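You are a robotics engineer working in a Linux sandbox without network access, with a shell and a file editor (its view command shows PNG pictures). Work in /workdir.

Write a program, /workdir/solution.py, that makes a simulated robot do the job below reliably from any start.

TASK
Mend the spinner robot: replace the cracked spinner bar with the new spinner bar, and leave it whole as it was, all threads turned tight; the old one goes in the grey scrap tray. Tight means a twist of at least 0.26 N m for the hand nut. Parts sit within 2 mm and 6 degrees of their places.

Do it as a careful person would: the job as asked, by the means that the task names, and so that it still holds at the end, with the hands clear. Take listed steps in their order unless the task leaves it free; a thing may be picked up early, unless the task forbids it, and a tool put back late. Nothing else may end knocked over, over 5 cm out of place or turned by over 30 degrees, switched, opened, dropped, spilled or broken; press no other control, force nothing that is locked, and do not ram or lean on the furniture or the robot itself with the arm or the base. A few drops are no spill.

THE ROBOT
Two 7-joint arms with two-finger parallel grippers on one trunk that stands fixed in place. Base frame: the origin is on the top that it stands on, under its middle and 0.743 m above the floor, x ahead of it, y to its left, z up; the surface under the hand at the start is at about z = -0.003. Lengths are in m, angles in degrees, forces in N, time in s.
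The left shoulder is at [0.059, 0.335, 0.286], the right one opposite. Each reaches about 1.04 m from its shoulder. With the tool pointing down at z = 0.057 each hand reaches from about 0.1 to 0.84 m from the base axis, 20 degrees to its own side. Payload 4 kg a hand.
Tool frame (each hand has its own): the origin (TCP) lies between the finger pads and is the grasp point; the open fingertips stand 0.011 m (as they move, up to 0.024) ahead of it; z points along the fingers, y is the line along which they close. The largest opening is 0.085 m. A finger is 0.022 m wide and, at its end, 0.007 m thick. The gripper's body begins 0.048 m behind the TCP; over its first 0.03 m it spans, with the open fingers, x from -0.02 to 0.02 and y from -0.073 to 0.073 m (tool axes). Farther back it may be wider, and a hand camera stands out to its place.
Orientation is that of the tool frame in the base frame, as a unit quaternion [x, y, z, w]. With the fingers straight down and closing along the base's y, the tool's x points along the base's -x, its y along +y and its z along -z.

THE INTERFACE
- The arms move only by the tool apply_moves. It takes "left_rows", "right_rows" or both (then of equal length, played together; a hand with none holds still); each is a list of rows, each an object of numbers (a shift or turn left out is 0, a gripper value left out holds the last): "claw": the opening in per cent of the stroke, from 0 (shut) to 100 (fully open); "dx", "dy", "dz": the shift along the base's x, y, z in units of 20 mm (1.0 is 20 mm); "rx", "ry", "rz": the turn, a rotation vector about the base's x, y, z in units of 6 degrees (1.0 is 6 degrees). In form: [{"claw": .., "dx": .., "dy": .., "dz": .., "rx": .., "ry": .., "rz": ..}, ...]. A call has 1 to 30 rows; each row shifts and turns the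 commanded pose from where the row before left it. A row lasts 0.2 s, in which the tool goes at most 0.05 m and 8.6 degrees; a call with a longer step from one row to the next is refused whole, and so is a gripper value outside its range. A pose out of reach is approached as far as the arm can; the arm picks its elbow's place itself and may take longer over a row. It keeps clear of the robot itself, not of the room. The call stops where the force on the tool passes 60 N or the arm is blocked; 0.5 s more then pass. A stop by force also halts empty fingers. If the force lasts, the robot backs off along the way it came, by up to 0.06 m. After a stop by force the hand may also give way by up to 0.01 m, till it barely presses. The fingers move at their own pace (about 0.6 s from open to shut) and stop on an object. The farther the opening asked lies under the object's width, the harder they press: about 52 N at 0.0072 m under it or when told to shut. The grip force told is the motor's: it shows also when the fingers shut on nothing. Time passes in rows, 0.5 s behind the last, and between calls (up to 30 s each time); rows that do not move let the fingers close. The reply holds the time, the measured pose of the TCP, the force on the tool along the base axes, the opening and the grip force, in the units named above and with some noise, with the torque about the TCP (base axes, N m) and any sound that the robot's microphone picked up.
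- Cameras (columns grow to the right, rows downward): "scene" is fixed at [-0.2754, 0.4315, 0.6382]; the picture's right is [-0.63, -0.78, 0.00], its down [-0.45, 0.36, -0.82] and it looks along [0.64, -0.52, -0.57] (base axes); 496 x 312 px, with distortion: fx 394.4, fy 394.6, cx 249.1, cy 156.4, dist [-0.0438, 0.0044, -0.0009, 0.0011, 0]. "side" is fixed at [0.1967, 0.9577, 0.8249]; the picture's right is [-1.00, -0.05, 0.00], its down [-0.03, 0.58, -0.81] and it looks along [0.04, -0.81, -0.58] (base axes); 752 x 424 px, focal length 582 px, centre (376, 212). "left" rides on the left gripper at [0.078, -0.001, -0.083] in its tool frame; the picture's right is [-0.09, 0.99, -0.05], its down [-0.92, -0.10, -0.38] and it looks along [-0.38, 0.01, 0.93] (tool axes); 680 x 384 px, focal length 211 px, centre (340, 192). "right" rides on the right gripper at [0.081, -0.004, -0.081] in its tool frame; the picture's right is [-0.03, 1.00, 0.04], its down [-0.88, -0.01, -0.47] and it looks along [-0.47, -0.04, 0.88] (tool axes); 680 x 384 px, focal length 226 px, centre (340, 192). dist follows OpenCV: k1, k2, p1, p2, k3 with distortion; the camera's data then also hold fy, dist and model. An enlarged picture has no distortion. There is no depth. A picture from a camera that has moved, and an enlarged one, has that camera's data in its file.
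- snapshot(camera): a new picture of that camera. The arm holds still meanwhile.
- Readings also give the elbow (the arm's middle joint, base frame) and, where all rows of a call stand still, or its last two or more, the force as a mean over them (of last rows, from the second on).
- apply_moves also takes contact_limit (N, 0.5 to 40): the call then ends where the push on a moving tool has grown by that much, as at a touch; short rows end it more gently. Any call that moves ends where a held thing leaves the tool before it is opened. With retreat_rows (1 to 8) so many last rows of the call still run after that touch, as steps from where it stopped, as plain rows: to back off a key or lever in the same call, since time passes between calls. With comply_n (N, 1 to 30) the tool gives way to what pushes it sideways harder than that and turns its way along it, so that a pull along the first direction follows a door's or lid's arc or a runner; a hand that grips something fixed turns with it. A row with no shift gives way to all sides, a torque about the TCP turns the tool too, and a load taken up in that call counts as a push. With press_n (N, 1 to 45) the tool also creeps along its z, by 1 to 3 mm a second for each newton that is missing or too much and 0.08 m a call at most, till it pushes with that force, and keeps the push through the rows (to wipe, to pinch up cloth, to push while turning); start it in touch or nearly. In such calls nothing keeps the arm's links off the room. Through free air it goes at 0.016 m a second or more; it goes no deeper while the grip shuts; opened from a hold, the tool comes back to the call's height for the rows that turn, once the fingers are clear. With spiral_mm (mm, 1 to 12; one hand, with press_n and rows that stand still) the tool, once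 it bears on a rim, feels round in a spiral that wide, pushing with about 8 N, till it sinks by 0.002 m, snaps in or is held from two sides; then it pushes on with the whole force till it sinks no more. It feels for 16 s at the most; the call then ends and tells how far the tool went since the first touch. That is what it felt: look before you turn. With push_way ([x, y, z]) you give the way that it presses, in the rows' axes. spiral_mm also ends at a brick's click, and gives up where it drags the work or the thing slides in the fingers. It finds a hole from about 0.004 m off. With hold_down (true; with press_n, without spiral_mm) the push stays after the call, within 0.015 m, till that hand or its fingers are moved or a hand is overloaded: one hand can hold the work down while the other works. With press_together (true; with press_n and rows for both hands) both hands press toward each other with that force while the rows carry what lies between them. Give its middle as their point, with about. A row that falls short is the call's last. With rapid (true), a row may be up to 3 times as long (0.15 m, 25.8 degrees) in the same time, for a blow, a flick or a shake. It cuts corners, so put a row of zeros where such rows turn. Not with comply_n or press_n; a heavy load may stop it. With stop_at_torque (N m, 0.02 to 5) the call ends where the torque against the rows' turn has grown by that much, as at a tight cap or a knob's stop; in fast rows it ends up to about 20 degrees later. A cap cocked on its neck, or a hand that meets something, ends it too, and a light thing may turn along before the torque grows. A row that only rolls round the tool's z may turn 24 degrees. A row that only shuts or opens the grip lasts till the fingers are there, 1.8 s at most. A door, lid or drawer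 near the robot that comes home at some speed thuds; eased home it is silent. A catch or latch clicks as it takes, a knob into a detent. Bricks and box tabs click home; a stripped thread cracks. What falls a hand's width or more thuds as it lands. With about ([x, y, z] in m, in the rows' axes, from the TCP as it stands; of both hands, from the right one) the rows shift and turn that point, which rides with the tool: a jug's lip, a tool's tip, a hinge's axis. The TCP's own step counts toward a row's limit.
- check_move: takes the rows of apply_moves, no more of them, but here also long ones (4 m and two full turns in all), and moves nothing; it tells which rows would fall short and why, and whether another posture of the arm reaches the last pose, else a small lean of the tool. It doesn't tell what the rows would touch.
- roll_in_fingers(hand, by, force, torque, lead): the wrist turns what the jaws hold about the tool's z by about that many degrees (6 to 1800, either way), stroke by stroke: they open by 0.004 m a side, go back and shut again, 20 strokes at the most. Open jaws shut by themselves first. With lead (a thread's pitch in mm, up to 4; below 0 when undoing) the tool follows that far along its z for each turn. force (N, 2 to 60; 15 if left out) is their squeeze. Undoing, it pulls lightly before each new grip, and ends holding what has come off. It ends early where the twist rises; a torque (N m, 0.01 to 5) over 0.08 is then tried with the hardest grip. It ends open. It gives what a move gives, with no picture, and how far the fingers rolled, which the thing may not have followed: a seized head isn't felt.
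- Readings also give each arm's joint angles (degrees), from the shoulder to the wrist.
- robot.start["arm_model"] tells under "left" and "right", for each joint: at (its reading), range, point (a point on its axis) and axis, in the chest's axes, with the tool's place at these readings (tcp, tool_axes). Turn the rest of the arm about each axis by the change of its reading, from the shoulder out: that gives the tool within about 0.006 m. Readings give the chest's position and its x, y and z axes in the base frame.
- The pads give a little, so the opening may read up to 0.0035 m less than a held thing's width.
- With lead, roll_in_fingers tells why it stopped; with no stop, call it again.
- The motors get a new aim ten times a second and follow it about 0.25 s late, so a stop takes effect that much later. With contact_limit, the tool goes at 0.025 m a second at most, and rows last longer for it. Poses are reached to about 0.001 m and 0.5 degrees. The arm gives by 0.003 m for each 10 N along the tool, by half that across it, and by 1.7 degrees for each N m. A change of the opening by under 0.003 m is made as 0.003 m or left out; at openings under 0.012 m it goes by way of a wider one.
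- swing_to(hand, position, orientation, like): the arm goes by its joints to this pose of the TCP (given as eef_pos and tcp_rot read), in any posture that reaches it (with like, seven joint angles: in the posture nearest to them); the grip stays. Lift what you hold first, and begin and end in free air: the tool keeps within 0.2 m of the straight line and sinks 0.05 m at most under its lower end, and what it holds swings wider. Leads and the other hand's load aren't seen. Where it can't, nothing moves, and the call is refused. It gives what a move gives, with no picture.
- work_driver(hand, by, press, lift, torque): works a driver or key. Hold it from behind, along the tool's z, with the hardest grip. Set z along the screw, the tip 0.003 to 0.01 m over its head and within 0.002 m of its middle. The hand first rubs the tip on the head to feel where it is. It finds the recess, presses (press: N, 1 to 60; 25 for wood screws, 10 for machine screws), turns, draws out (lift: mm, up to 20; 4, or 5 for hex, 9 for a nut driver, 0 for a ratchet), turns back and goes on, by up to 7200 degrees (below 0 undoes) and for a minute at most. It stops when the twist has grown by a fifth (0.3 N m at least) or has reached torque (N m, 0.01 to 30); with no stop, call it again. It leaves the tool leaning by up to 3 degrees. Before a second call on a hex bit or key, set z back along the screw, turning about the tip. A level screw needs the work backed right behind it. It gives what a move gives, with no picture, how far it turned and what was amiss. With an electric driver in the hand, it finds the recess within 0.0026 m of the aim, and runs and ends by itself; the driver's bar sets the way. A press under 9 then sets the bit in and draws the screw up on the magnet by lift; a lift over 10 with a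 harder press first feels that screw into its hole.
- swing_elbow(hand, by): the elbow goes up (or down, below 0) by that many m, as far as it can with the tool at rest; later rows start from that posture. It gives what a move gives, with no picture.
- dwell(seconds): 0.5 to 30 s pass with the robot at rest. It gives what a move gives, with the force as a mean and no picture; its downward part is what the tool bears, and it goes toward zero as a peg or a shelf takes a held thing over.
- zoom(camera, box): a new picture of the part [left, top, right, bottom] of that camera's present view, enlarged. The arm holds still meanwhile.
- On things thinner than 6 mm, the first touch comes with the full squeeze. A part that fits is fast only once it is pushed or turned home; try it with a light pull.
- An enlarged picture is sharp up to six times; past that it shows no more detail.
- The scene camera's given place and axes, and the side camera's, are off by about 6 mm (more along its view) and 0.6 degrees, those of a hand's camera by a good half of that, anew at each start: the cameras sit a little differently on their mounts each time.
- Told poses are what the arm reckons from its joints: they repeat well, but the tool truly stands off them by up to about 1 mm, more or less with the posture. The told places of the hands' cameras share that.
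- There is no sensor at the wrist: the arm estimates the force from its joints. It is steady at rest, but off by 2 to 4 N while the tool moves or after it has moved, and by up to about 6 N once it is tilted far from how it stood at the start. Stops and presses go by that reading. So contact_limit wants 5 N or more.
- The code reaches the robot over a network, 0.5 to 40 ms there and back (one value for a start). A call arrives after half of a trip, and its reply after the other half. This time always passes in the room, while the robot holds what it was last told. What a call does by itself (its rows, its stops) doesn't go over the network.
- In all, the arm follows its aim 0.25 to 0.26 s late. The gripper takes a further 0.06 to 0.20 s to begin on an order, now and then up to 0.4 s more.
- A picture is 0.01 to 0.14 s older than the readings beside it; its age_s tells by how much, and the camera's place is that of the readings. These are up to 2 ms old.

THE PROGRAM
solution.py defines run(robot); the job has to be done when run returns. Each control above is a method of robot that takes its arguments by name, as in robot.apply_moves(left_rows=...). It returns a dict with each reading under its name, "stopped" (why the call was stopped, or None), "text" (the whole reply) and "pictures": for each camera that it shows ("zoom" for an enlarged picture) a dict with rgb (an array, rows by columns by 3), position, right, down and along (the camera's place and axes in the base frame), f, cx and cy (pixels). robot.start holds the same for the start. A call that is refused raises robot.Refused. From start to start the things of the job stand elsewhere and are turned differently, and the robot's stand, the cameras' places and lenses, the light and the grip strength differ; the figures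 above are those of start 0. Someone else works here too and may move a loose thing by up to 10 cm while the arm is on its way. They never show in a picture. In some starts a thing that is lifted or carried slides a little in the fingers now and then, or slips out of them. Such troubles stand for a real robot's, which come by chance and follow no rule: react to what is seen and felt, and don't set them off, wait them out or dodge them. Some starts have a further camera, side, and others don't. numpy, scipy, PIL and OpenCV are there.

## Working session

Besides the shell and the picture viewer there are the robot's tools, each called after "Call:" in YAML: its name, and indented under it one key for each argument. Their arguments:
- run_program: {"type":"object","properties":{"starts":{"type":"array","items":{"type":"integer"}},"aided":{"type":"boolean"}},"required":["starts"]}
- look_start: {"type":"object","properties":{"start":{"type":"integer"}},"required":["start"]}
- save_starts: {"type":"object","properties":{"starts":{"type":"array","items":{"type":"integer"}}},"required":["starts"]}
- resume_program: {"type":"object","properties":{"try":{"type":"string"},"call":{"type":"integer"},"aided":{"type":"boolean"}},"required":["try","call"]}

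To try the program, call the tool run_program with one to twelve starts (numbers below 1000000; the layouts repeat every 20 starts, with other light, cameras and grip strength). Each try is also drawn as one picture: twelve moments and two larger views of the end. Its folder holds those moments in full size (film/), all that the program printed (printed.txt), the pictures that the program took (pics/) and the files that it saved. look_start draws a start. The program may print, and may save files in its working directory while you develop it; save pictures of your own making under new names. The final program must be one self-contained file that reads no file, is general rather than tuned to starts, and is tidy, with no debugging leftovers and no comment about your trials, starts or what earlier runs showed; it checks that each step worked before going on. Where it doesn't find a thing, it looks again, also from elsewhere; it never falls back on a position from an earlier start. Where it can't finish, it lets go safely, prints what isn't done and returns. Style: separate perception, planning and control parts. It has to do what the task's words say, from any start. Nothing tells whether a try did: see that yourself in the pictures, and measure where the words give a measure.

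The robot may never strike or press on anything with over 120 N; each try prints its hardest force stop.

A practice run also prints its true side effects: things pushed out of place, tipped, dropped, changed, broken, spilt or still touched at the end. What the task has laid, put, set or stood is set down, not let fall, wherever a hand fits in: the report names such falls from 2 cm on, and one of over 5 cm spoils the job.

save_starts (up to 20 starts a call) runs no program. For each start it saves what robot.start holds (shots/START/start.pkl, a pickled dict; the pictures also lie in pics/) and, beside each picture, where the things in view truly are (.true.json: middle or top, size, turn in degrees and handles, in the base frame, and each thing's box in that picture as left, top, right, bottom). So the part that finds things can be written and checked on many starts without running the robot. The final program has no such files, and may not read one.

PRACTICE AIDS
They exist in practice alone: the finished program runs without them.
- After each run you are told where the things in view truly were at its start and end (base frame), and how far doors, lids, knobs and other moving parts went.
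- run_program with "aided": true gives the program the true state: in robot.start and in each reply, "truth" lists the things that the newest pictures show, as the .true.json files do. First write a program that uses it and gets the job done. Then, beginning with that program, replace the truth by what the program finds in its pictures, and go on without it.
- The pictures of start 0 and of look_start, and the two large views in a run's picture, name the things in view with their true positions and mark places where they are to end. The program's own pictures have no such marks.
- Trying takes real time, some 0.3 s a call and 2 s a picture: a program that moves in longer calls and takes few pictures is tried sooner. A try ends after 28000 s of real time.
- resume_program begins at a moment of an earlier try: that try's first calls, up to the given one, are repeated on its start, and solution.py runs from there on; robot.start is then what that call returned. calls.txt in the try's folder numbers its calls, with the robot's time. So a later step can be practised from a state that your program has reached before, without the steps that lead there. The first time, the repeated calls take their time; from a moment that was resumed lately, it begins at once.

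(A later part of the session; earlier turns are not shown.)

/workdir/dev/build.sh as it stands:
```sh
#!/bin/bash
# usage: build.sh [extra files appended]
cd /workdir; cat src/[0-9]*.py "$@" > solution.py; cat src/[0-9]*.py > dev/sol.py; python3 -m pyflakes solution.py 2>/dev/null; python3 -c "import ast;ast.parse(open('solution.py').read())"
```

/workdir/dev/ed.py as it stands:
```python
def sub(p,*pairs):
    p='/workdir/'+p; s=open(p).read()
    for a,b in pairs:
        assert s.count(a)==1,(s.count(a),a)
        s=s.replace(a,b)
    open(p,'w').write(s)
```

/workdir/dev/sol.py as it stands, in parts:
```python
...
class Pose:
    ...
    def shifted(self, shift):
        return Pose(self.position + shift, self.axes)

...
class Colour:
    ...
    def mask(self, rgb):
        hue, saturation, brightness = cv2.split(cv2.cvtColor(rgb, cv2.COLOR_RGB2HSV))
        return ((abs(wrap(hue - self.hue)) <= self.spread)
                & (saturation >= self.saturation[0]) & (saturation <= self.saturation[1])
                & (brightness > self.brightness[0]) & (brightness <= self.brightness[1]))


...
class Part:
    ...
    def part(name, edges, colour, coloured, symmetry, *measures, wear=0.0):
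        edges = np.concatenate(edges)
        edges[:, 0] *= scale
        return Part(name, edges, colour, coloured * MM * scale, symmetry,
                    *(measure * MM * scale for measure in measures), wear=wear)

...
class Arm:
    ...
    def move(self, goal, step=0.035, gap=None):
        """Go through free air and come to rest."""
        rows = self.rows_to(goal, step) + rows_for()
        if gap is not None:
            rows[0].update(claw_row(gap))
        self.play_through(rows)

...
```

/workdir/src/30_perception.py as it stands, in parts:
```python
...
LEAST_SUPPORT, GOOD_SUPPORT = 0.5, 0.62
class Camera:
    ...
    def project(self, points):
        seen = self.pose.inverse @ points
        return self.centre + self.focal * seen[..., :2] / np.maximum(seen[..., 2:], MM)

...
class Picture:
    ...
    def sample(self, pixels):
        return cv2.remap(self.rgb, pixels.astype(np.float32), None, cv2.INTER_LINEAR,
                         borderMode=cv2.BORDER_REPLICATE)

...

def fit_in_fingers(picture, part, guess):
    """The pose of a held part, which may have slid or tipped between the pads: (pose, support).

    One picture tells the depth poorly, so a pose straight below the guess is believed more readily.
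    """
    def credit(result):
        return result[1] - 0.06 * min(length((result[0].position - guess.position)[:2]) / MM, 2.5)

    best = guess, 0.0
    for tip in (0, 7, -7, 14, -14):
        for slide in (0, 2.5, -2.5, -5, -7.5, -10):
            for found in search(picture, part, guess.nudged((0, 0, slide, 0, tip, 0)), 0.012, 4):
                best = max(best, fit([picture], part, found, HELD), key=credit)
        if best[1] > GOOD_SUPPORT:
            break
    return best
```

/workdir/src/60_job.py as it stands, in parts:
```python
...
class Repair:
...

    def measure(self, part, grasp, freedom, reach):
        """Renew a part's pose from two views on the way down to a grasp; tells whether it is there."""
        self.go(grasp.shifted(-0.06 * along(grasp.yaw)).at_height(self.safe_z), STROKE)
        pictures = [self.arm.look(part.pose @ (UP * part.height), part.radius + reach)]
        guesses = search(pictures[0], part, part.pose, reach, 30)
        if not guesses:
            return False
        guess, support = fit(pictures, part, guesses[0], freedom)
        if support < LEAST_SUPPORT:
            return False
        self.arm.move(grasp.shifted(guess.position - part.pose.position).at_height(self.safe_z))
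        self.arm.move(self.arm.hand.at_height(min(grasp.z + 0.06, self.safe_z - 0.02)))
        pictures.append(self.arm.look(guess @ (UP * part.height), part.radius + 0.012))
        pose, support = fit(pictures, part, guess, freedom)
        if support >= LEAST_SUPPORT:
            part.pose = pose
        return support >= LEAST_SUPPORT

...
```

```bash
cd /workdir && sed -n 175,285p src/60_job.py; cat src/40_planning.py src/50_control.py
```

```text
            if self.measure(part, self.choose_arm(part), LYING, 0.02):
                return
        raise Failure(f"the {part.name} is not to be found")

    def has_slipped(self):
        return self.arm.gap < self.held.width - 6 * MM

    def check_held(self):
        if self.has_slipped():
            raise Failure(f"the {self.held.name} slipped from the fingers")

    def measure_held(self):
        self.check_held()
        part, hand = self.held, self.arm.hand
        picture = self.arm.look(hand @ self.in_hand @ (UP * part.height / 2), 1.15 * part.radius + 0.01)
        pose, support = fit_in_fingers(picture, part, hand @ self.in_hand)
        if support < LEAST_SUPPORT:
            raise Failure(f"the {part.name} is not to be made out between the fingers")
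        self.in_hand = hand.inverse @ pose

    def measure_on_shaft(self, part, over_seat=0.0):
        """Renew a part's pose on the shaft; tells whether it is there."""
        self.go_over_chassis(Pose.level(self.chassis.position, self.arm.hand.yaw).at_height(self.safe_z))
        part.pose = self.seat_of(part).shifted(UP * over_seat)
        return self.measure(part, self.nearest_grasp(part), ON_SHAFT, 0.006)

    def check_seated(self, part):
        if not self.measure_on_shaft(part):
            raise Failure(f"the {part.name} is not to be seen on the shaft")
        off = self.seat_of(part).inverse @ part.pose
        if length(off.position) > SEAT_DOUBT or off.tilt > 5:
            raise Failure(f"the {part.name} is not in its seat")

    # ---- Handling parts ---------------------------------------------------------------

    def choose_arm(self, part):
        """Take the arm that suits a loose part, and give its grasp."""
        obstacles = self.obstacles(but=part)
        self.arm, grasp = min(
            product((self.left, self.right), grasps(part, GRASP_LEANS)),
            key=lambda pair: awkwardness(pair[0].reach, pair[1], part.width + FINGER_PLAY, obstacles)
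            + 1.5 * (pair[0] is self.right))
        if self.arm.camera_error is NO_CAMERA_ERROR and not self.calibrate_camera(self.chassis):
            raise Failure(f"the {self.arm.name} camera does not make out the spinner robot")
        return grasp

    def nearest_grasp(self, part, leans=(0,)):
        return min(grasps(part, leans), key=lambda grasp: length(rotation_vector(grasp.axes @ self.arm.hand.axes.T)))

    def reach_round(self, part, grasp):
        """Lower the open fingers round a part from above it."""
        over = part.pose.z + GRIP_HEIGHT + part.height + 6 * MM - grasp.z
        self.arm.move(grasp @ Pose(UP * over), 0.02, part.width + FINGER_PLAY)
        if self.arm.feel_to(grasp @ Pose(UP * 4 * MM), 4 * MM):
            raise Failure(f"the fingers meet something over the {part.name}")
        self.arm.move(grasp)

    def grip(self, part, firmly=True):
        self.arm.play([claw_row(part.width - SOFT_BITE)] + [claw_row(0)] * firmly)
        if abs(self.arm.gap - part.width) > 2.5 * MM:
            raise Failure(f"the fingers did not close on the {part.name}")
        self.held = part
        self.in_hand = min(equivalents(part, self.arm.hand.inverse @ part.pose), key=lambda pose: abs(pose.yaw))

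    def release(self, play=FINGER_PLAY):
        part, self.held = self.held, None
        self.arm.play(self.arm.press_rows(0) + [claw_row(part.width + play)])
        part.pose = self.arm.hand @ self.in_hand
        self.arm.move(self.arm.hand @ Pose(UP * 0.04), 0.015)

    def grip_on_shaft(self, part):
        self.go_over_chassis(self.easiest(part, grasps(part)).at_height(self.chassis.z + 0.11))
        self.reach_round(part, self.nearest_grasp(part))
        self.grip(part)

    def draw_off_shaft(self):
        """Lift the held part clear of the shaft, and make sure that the chassis stays behind."""
        start = self.arm.hand
        for z in (start.z + 0.01, self.chassis.z + SHAFT_TOP * self.scale + GRIP_HEIGHT + 0.02):
            self.arm.move(start.at_height(z), 5 * MM)
            if not self.sight_chassis():
                self.arm.feel_to(start)
                raise Failure(f"the chassis comes along with the {self.held.name}")
        self.measure_held()
        self.on_shaft.discard(self.held)

    def fetch(self, part):
        """Get a part into the hand, from the shaft or from wherever it lies."""
        if part in self.on_shaft:
            self.grip_on_shaft(part)
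            self.draw_off_shaft()
        elif part is not self.held:
            self.locate(part)
            grasp = self.nearest_grasp(part, GRASP_LEANS)
            on_deck = part.pose.z > self.chassis.z - 0.015
            if on_deck and part in (self.old_bar, self.new_bar):
                grasp = end_grasp(part, grasp, self.chassis.position)
                self.arm.move(grasp.at_height(self.arm.hand.z))
            self.reach_round(part, grasp)
            self.grip(part)
            self.arm.move(self.arm.hand.shifted(UP * 0.02), 0.01)

    def hand_for(self, pose):
        """The easiest hand pose that brings the held part to a pose."""
        return self.easiest(self.held, [each @ self.in_hand.inverse for each in equivalents(self.held, pose)])

    def set_down(self, hand, play=FINGER_PLAY):
        self.go(hand.shifted(UP * 0.03))
        touched = self.arm.feel_to(hand.shifted(-UP * 0.012))
        self.check_held()
        if not touched or self.arm.hand.z > hand.z + 0.012:

# ======================================================================================
# Planning
# ======================================================================================

# A hand's pose is its tool frame turned upright: x toward its camera, z from the fingers to the wrist.
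TOOL_TO_HAND = np.diag([1.0, -1.0, -1.0])
WRIST = 0.31 * UP
WRIST_REACH = (0.295, 0.715)
FINGERTIP_EDGE = np.array([0.011, 0.0, -0.024])
GRIP_HEIGHT = 25 * MM           # of the TCP over the underside of the part that it grips
FINGER_PLAY = 16 * MM           # by which the open fingers are wider than the part
HOLDER_LEAN = 56.0


class Reach:
    """Which hand poses suit an arm."""

    def __init__(self, shoulder):
        self.shoulder = shoulder
        self.side = float(np.sign(shoulder[1]))

    def easy_heading(self, position):
        return bearing(position - self.shoulder) - 45 * self.side

    def twist(self, hand):
        return wrap(hand.yaw - self.easy_heading(hand.position))

    def margin(self, hand):
        distance = length(hand @ WRIST - self.shoulder)
        return min(distance - WRIST_REACH[0], WRIST_REACH[1] - distance)

    def posture(self, hand):
        """Rough joint angles for a hand pose, with the elbow up over the line to the wrist."""
        toward = bearing(hand @ WRIST - self.shoulder)
        forearm = Rotation.from_euler("ZY", (toward, 120), degrees=True)
        tool = Rotation.from_matrix(hand.axes @ np.diag([-1.0, 1.0, -1.0]))
        roll, bend, spin = (forearm.inv() * tool).as_euler("ZYZ", degrees=True)
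        return [-self.side * toward, 28.0, 0.0, 92.0, self.side * roll, bend, self.side * spin]


def hand_boxes(gap):
    """The fingertips, fingers, knuckles, body and camera of a hand, as (low, high) corners."""
    tip, finger, knuckle = gap / 2 + 0.009, gap / 2 + 0.02, gap / 4 + 0.052
    return np.array([((-0.011, -tip, -0.024), (0.011, tip, -0.01)),
                     ((-0.015, -finger, -0.01), (0.015, finger, 0.015)),
                     ((-0.02, -knuckle, 0.015), (0.02, knuckle, 0.08)),
                     ((-0.05, -0.045, 0.06), (0.05, 0.045, 0.3)),
                     ((0.05, -0.025, 0.065), (0.11, 0.025, 0.13))])


def clearance(hand, gap, obstacles):
    """The least distance between a hand and some points."""
    points, boxes = (hand.inverse @ obstacles)[:, None], hand_boxes(gap)
    return float(length(np.maximum(0, np.maximum(boxes[:, 0] - points, points - boxes[:, 1]))).min())


def awkwardness(reach, hand, gap, obstacles):
    """How badly a hand pose suits an arm among obstacles; from 10 on it is not to be used."""
    out_of_reach = reach.margin(hand) < 0 or abs(reach.twist(hand)) > 115
    crowding = max(0.0, 1 - clearance(hand, gap, obstacles) / 0.03)
    return 100 * out_of_reach + 10 * crowding ** 3 + (reach.twist(hand) / 100) ** 2 + hand.tilt / 5


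def equivalents(part, pose):
    """The poses that cannot be told from this one."""
    return [pose @ Pose.level((0, 0, 0), turn) for turn in np.arange(0, 360, part.symmetry or 30)]


def grasps(part, leans=(0,)):
    """Hand poses that grip a part across its width, leaning about the line along which they close."""
    return [pose @ Pose(UP * (GRIP_HEIGHT + FINGERTIP_EDGE[2] + FINGERTIP_EDGE[0] * np.radians(abs(lean))),
                        rotation((0, lean, 0))) @ Pose(-UP * FINGERTIP_EDGE[2])
            for pose in equivalents(part, part.pose) for lean in leans]


def end_grasp(bar, grasp, shaft):
    """A grasp of a bar's middle, moved toward the end that is farther from the shaft."""
    ends = [grasp.shifted(side * (bar.radius - 0.034) * bar.pose.axes[:, 0]) for side in (1, -1)]
    return max(ends, key=lambda hand: length(hand.position - shaft))


def parking_spot(reach, free_points, shaft, obstacles):
    """A bare spot near the shaft that the arm reaches, with room all round for its fingers."""
    def cost(point):
        room = length((obstacles - point)[:, :2]).min()
        margin = reach.margin(Pose(point + UP * GRIP_HEIGHT))
        return length((point - shaft)[:2]) + 5 * max(0, 0.06 - room) + 50 * max(0, 0.015 - margin)

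    return min(free_points, key=cost)


def holder_pose(reach, spot):
    """The shut hand lying low, camera beneath it, with its fingertips on a spot of the bar."""
    poses = []
    for heading in reach.side * np.arange(90, 30, -5):
        axes = rotation(UP * heading) @ rotation((0, HOLDER_LEAN, 0))
        poses.append(Pose(spot - axes @ FINGERTIP_EDGE, axes))
    return max(poses, key=lambda pose: min(reach.margin(pose), 0.04))


def viewpoint(target, heading, distance, offset=(0.0, 0.0), lean=(0, 0, 0)):
    """The hand pose that has the target at a distance ahead of the fingers, offset in the hand's x and y."""
    axes = rotation(lean) @ rotation(UP * heading)
    return Pose(target - axes @ (*offset, -distance), axes)


def calibration_views(reach, deck):
    """Views of the deck that differ in heading, lean, distance and place in the picture."""
    easy, outward = reach.easy_heading(deck), along(bearing(deck - reach.shoulder))
    views = [viewpoint(deck, easy + reach.side * turn, distance, offset, outward * lean * reach.side)
             for turn, lean, distance, offset in ((85, 0, 0.11, (0.01, 0)), (60, 0, 0.16, (0.03, 0.08)),
                                                  (30, -20, 0.12, (0.03, 0)), (0, 0, 0.125, (0.08, 0)),
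                                                  (-30, 20, 0.12, (0.03, 0)), (-60, 0, 0.16, (0.03, -0.08)),
                                                  (-95, 0, 0.11, (0.01, 0)))]
    return [view for view in views if reach.margin(view) > 0]


# ======================================================================================
# Control
# ======================================================================================

STROKE = 85 * MM
GIVE_PER_NEWTON = 0.4 * MM      # of the arm and the pads together, along the fingers
TOUCH = 6.0
MOST_ROWS = 30


def rows_for(shift=(0, 0, 0), turn=(0, 0, 0), count=1):
    values = np.r_[np.divide(shift, 0.02), np.divide(turn, 6.0)] / count
    return [dict(zip(("dx", "dy", "dz", "rx", "ry", "rz"), map(float, values))) for _ in range(count)]


def turn_rows(angle, pitch=0.0):
    """Rows that turn the hand along a thread, slowly enough that the swinging elbow leaves it on the axis."""
    return rows_for(UP * pitch * angle / 360, UP * angle, int(np.ceil(abs(angle) / 12)))


def claw_row(gap):
    return {"claw": float(np.clip(100 * gap / STROKE, 0, 100))}


class Arm:
    """One arm with its gripper and its camera."""

    def __init__(self, robot, name, readings):
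        self.robot, self.name, self.readings = robot, name, readings
        chest = Pose(readings["chest position"], np.transpose(readings["chest axes"]))
        self.reach = Reach(chest @ readings["arm_model"][name]["point"][1])
        picture = Picture(readings["pictures"][name], NO_CAMERA_ERROR)
        self.frame_size = np.array(picture.rgb.shape[1::-1], float)
        self.mount = Camera(self.hand.inverse @ picture.camera.pose, picture.camera.focal, picture.camera.centre)
        self.camera_error = NO_CAMERA_ERROR
        self.sounds = ""        # all that was heard since this was last cleared
        self.pressed = 0.0      # how far the arm's aim lies under where the hand bears

    @property
    def hand(self):
        axes = Rotation.from_quat(self.reading("tcp_rot")).as_matrix()
        return Pose(self.reading("eef_pos"), axes @ TOOL_TO_HAND)

    @property
    def gap(self):
        return self.reading("finger_gap")

    def reading(self, name):
        return self.readings[f"{self.name}_{name}"]

    def call(self, control, **arguments):
        try:
            reply = getattr(self.robot, control)(**arguments)
        except self.robot.Refused as refusal:
            raise Failure(f"{control} was refused: {refusal}") from refusal
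        self.readings.update(reply)
        self.sounds += reply.get("heard") or ""
        return reply

    def play(self, rows, **options):
        """Run rows; gives why they were stopped, or None."""
        for first in range(0, len(rows), MOST_ROWS):
            reply = self.call("apply_moves", **{f"{self.name}_rows": rows[first:first + MOST_ROWS]}, **options)
            if reply["stopped"]:
                self.pressed = 0.0
                return reply["stopped"]
        return None

    def play_through(self, rows):
        if stopped := self.play(rows):
            raise Failure(f"the {self.name} arm was stopped: {stopped}")

    def look(self, target, radius):
        """An enlarged picture of a radius round a target; with no radius, all that the camera sees."""
        if radius is None:
            return Picture(self.call("snapshot", camera=self.name)["pictures"][self.name], self.camera_error)
        camera, target = self.mount.corrected(self.camera_error), self.hand.inverse @ target
        share = 2 * radius * camera.focal / max((camera.pose.inverse @ target)[2], MM) / self.frame_size[1]
        half = np.clip(share, 1 / 6, 1) * self.frame_size / 2
        middle = np.clip(camera.project(target), half, self.frame_size - half)
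        reply = self.call("zoom", camera=self.name, box=[float(side) for side in (*middle - half, *middle + half)])
        return Picture(reply["pictures"]["zoom"], self.camera_error)

    def rows_to(self, goal, step):
        """Rows along the straight line to a pose, turning the way that does not wind up the wrist."""
        start = self.hand
        first, last = (self.reach.easy_heading(pose.position) + self.reach.twist(pose) for pose in (start, goal))
        if abs(wrap(last - first)) < 45:
            last = first + wrap(last - first)
        shift = goal.position - start.position
        count = int(max(length(shift) / step, np.hypot(last - first, length(goal.lean - start.lean)) / 7.5)) + 1
        axes = [rotation(lean) @ rotation(UP * heading) for lean, heading
                in zip(np.linspace(start.lean, goal.lean, count + 1), np.linspace(first, last, count + 1))]
        return [rows_for(shift / count, rotation_vector(after @ before.T))[0] for before, after in zip(axes, axes[1:])]

    def move(self, goal, step=0.035, gap=None):
        """Go through free air and come to rest."""
        rows = self.rows_to(goal, step) + rows_for()
        if gap is not None:
            rows[0].update(claw_row(gap))
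        self.play_through(rows)

    def travel(self, goal, safe_z, gap=None):
        """Go to a pose, crossing over no lower than a safe height."""
        if length((goal.position - self.hand.position)[:2]) > 0.01 or abs(wrap(goal.yaw - self.hand.yaw)) > 10:
            if self.hand.z < safe_z - 5 * MM:
                self.move(self.hand.at_height(safe_z))
            if goal.z < safe_z:
                self.move(goal.at_height(safe_z), gap=gap)
        self.move(goal, gap=gap)

    def swing(self, goal):
        orientation = Rotation.from_matrix(goal.axes @ TOOL_TO_HAND).as_quat()
        reply = self.call("swing_to", hand=self.name, position=goal.position.tolist(),
                          orientation=orientation.tolist(), like=[float(q) for q in self.reach.posture(goal)])
        if reply["stopped"]:
            raise Failure(f"the {self.name} arm was stopped: {reply['stopped']}")

    def feel_to(self, goal, step=2.5 * MM):
        """Go slowly toward a pose; tells whether something is in the way. A touch counts when it is felt twice."""
        touched_at = None
        while self.play(self.rows_to(goal, step), contact_limit=TOUCH):
            if touched_at is not None and length(self.hand.position - touched_at) < 1 * MM:
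                return True
            touched_at, step = self.hand.position, min(step, 1.5 * MM)
        return False

    def set_gap(self, gap):
        self.play([claw_row(gap)])

    def press_rows(self, force):
        """Rows that change the hand's downward push to this force."""
        change, self.pressed = force * GIVE_PER_NEWTON - self.pressed, force * GIVE_PER_NEWTON
        return rows_for(-UP * change, count=int(abs(change) / (5 * MM)) + 1) if change else []

    def press(self, force):
        self.play(self.press_rows(force))
```

```bash
cd /workdir && cat dev/colour.py dev/x8.py dev/hook.py dev/ed.py; ls; ls runs 2>/dev/null | tail
```

```text
import sys,glob; sys.path.insert(0,'/workdir/dev')
from vz import *
from multiprocessing import Pool
def one(r):
    run=r.split('/')[-2]; P,F=data(run); out=[]
    for f in F:
        if f['who'].startswith('measure<') and f['support']>=0.5:
            d=P[f['pics'][-1]]; p=pic(d); part=[q for q in spinner_parts(d['scale']) if q.name==f['part']][0]
            rgb=p.sample(p.camera.project(Pose(*f['pose'])@part.coloured)[None])
            out.append((f['part'],len(f['pics']),float(part.colour.mask(rgb).mean()),run,d['n'],f['support'],np.median(cv2.cvtColor(rgb,cv2.COLOR_RGB2HSV)[0],axis=0)))
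    return out
runs=[r for r in sorted(glob.glob('/workdir/runs/0[23]*/data.pkl')) if r.split('/')[-2]>='023']
with Pool(4) as pool: A=sum(pool.map(one,runs),[])
for name in ('cap','nut','collar','new bar','cracked bar'):
    for k in (1,2):
        B=sorted((a for a in A if a[:2]==(name,k)),key=lambda a:a[2])
        print(name,'view',k,len(B),[(round(b[2],2),b[3],b[4]) for b in B[:5]])
    H=np.array([a[6] for a in A if a[0]==name and a[2]>0.25]); print('    hsv min',H.min(0),'max',H.max(0))


class _Stop(Exception): pass
_KEYS={0: 0.185, 2: 0.222, 3: 0.071, 5: 0.214, 7: 0.349, 8: 0.197}
_PLAN={2:('new bar',-5,-42),3:('new bar',10,-42),5:('cracked bar',-15,-40),7:('cracked bar',3,-42),8:('cracked bar',-5,-52)}
_run2=run
def run(robot):
    k=min(_KEYS,key=lambda k:abs(_KEYS[k]-robot.start['left_eef_pos'][1])); name,x,y=_PLAN[k]; todo=[1]
    m=Repair.measure_held
    def measure_held(s):
        m(s)
        if s.held.name==name and todo:
            todo.pop(); a=s.arm; print('DROP',_PLAN[k]); s.on_shaft.discard(s.held)
            h=a.hand.shifted(s.chassis.axes@(x*MM,y*MM,0))
            a.move(h); a.feel_to(h.at_height(s.chassis.z+GRIP_HEIGHT+0.012))
            a.set_gap(a.gap+0.005); a.play(rows_for(count=6)); a.move(a.hand.at_height(s.safe_z)); a.set_gap(0); raise Failure('dropped')
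    def fit_collar(s):
        """stop"""
        raise _Stop
    Repair.measure_held,Repair.fit_collar=measure_held,fit_collar
    with suppress(_Stop): _run2(robot)


# ---------------------------------------------------------------- development hook
import pickle, sys, traceback
np.set_printoptions(precision=1, suppress=True, linewidth=200)
_LOG, _PICS, _FITS, _STATE = [], [], [], {'n': 0, 'job': None}
def _ps(p): return f'{p.position*1000} y{p.yaw:.1f} l{p.lean[:2]}'
def _log(*a): _LOG.append(f"[{_STATE['n']} t{_STATE.get('t',0):.0f}] " + ' '.join(map(str, a)))
def _who():
    f = sys._getframe(2); out = []
    while f:
        if f.f_code.co_name[0] not in '_<' and f.f_code.co_name != 'run' and f.f_globals is globals(): out.append(f.f_code.co_name)
        f = f.f_back
    return '<'.join(out[:4])
_call = Arm.call
def _call2(self, control, **a):
    r = _call(self, control, **a); _STATE['n'] += 1; _STATE['t'] = r.get('t', _STATE.get('t', 0))
    if control in ('zoom', 'snapshot'):
        d = dict(list(r['pictures'].values())[0]); d['rgb'] = cv2.imencode('.png', d['rgb'])[1]; j = _STATE['job']
        _PICS.append(dict(d, n=_STATE['n'], arm=self.name, truth=r.get('truth'), hand=(self.hand.position, self.hand.axes), error=self.camera_error, who=_who(),
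                          chassis=j.chassis and (j.chassis.position, j.chassis.axes), scale=j.scale))
    else:
        _log('   ', self.name[0], _who(), _ps(self.hand), 'F', self.reading('contact_force'), 'Tz', self.reading('ft_torque')[2], 'gap', self.gap, 'J', np.round(self.reading('joint angles')).astype(int), (r['stopped'] or '')[:150], r.get('heard') or '')
    return r
Arm.call = _call2
_fit = fit
def fit(pictures, part, guess, freedom, **k):
    pose, sup = _fit(pictures, part, guess, freedom, **k)
    _FITS.append(dict(pics=[len(_PICS) - len(pictures) + i for i in range(len(pictures))], part=part.name, guess=(guess.position, guess.axes), pose=(pose.position, pose.axes), support=sup, who=_who(), freedom=freedom))
    _log('fit', _who(), part.name, _ps(pose), 'sup %.2f' % sup); return pose, sup
def _wrap(name):
    f = getattr(Repair, name)
    def _g(self, *a, **k):
        _STATE['job'] = self; before = self.in_hand; held = self.held
        try: r = f(self, *a, **k)
        except Exception as e: _log('EXC', name, repr(e)); raise
        if name == 'sight_chassis': _log('chassis', r, _ps(self.chassis))
        elif name == 'measure_held': _log('held', self.held.name, _ps(before), '->', _ps(self.in_hand))
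        elif name == 'sight_nut': _log('nut', _ps(r))
        elif name == 'check_seated': _log('seated', a[0].name, _ps(self.seat_of(a[0]).inverse @ a[0].pose))
        elif name == 'put_on_shaft': _log('put', held.name, _ps(self.seat_of(held).inverse @ held.pose))
        elif name == 'calibrate_camera': _log('cal', r, self.arm.camera_error, _ps(self.chassis), round(self.scale, 4))
        else: _log('done', name)
        return r
    _g.__name__ = name; _g.__doc__ = f.__doc__; setattr(Repair, name, _g)
for _n in list(vars(Repair)):
    if _n in ('survey', 'sight_chassis', 'measure_held', 'sight_nut', 'check_seated', 'put_on_shaft', 'calibrate_camera', 'scrap_old_bar', 'tighten_nut') or _n.startswith(('remove_', 'fit_')): _wrap(_n)
_run = run
def run(robot):
    try: _run(robot)
    finally:
        open('log.txt', 'w').write('\n'.join(_LOG) + '\n'); pickle.dump((_PICS, _FITS), open('data.pkl', 'wb'))
def sub(p,*pairs):
    p='/workdir/'+p; s=open(p).read()
    for a,b in pairs:
        assert s.count(a)==1,(s.count(a),a)
        s=s.replace(a,b)
    open(p,'w').write(s)
dev
pics
runs
shots
solution.py
src
start0
033_start2
033_start3
033_start5
033_start7
033_start8
034_start2
034_start3
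034_start5
034_start7
034_start8
```

```bash
cd /workdir && python3 - <<'E'
import sys; sys.path.insert(0,'dev')
from ed import sub
sub('src/30_perception.py',('''def fit_in_fingers(picture, part, guess):''','''def colour_share(picture, part, pose):
    """How much of a part's top shows its colour."""
    return part.colour.mask(picture.sample(picture.camera.project(pose @ part.coloured)[None])).mean()


def fit_in_fingers(picture, part, guess):'''))
sub('src/60_job.py',('''    def measure(self, part, grasp, freedom, reach):''','''    def is_wrong_bar(self, picture, part, pose):
        """Whether one bar was taken for the other; only their colours tell them apart."""
        shares = {bar: colour_share(picture, bar, pose) for bar in (self.old_bar, self.new_bar)}
        return part in shares and shares[part] < max(shares.values())

    def measure(self, part, grasp, freedom, reach):'''),
('''        if support < LEAST_SUPPORT:
            return False
        self.arm.move(grasp.shifted(guess''','''        if support < LEAST_SUPPORT or self.is_wrong_bar(pictures[0], part, guess):
            return False
        self.arm.move(grasp.shifted(guess'''))
E
dev/build.sh dev/hook.py dev/x8.py; cat runs/034_start8/printed.txt
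```

```text
DROP ('cracked bar', -5, -52)
Trying to put the cracked bar in the scrap tray: dropped.
Trying to fit the new bar: the right camera does not make out the spinner robot.
Trying to fit the new bar: the right camera does not make out the spinner robot.
Trying to fit the new bar: the right camera does not make out the spinner robot.
Trying to fit the new bar: the right camera does not make out the spinner robot.
Trying to fit the new bar: the right camera does not make out the spinner robot.
Trying to fit the new bar: the right camera does not make out the spinner robot.
Not done: fit the new bar; stop; put the hand nut back; turn the hand nut tight; see that the hand nut is down; push the cap home.
```

Call:
run_program:
  starts: [8]
  aided: true

```text
start 8: the program ran to its end; ended at 555 s after 343 calls; force stops 0; side effects: none; picture: runs/035_start8/film.png
truly, at the start (base frame, m): spinner robot middle [0.368, 0.029, 0.055], turned -89.0 degrees; new spinner bar middle [0.355, 0.206, 0.013], turned -126.0 degrees; clamp collar middle [0.373, 0.029, 0.073], turned -89.0 degrees; hand nut middle [0.373, 0.029, 0.086], turned -89.0 degrees; shaft cap middle [0.373, 0.029, 0.105], turned -89.0 degrees; cracked spinner bar middle [0.373, 0.029, 0.064], turned -89.0 degrees; grey scrap tray top [0.383, -0.176, 0.009], turned 79.0 degrees; spinner robot leaflet middle [0.61, -0.086, 0.129], turned -92.0 degrees; scrap tray middle [0.383, -0.176, 0.018], turned 79.0 degrees; spinner work board middle [0.346, 0.015, 0.001], turned -88.0 degrees; grease tin middle [0.653, -0.485, 0.014], turned -92.0 degrees; insulating tape roll middle [0.651, 0.43, 0.028], turned -118.0 degrees
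truly, at the end (base frame, m): spinner robot middle [0.37, 0.029, 0.055], turned -89.0 degrees; new spinner bar middle [0.375, 0.029, 0.064], turned -89.0 degrees; clamp collar middle [0.264, -0.033, 0.011], turned -180.0 degrees; hand nut middle [0.275, -0.093, 0.013], turned 60.0 degrees; shaft cap middle [0.419, 0.159, 0.014], turned 0.0 degrees; cracked spinner bar middle [0.385, -0.173, 0.017], turned -101.0 degrees; grey scrap tray top [0.384, -0.176, 0.009], turned 79.0 degrees; spinner work board middle [0.347, 0.016, 0.001], turned -88.0 degrees; scrap tray middle [0.384, -0.176, 0.018], turned 79.0 degrees; spinner robot leaflet middle [0.61, -0.086, 0.129], turned -92.0 degrees; grease tin middle [0.653, -0.485, 0.014], turned -92.0 degrees
DROP ('cracked bar', -5, -52)
Trying to put the cracked bar in the scrap tray: dropped.
```

```bash
cd /workdir && dev/build.sh && awk 'length>120' solution.py; grep -nE "truth|open\(|pickle|start [0-9]|run 0|TODO|debug" solution.py; grep -n "print(" solution.py; wc -l solution.py; cp solution.py dev/clean_036.py
```

```text
1388:                print(f"Trying to {step.__doc__}: {trouble}.")
1412:    print("Not done: " + "; ".join(step.__doc__ for step in steps) + "." if steps else "The spinner robot is mended.")
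1412 solution.py
```

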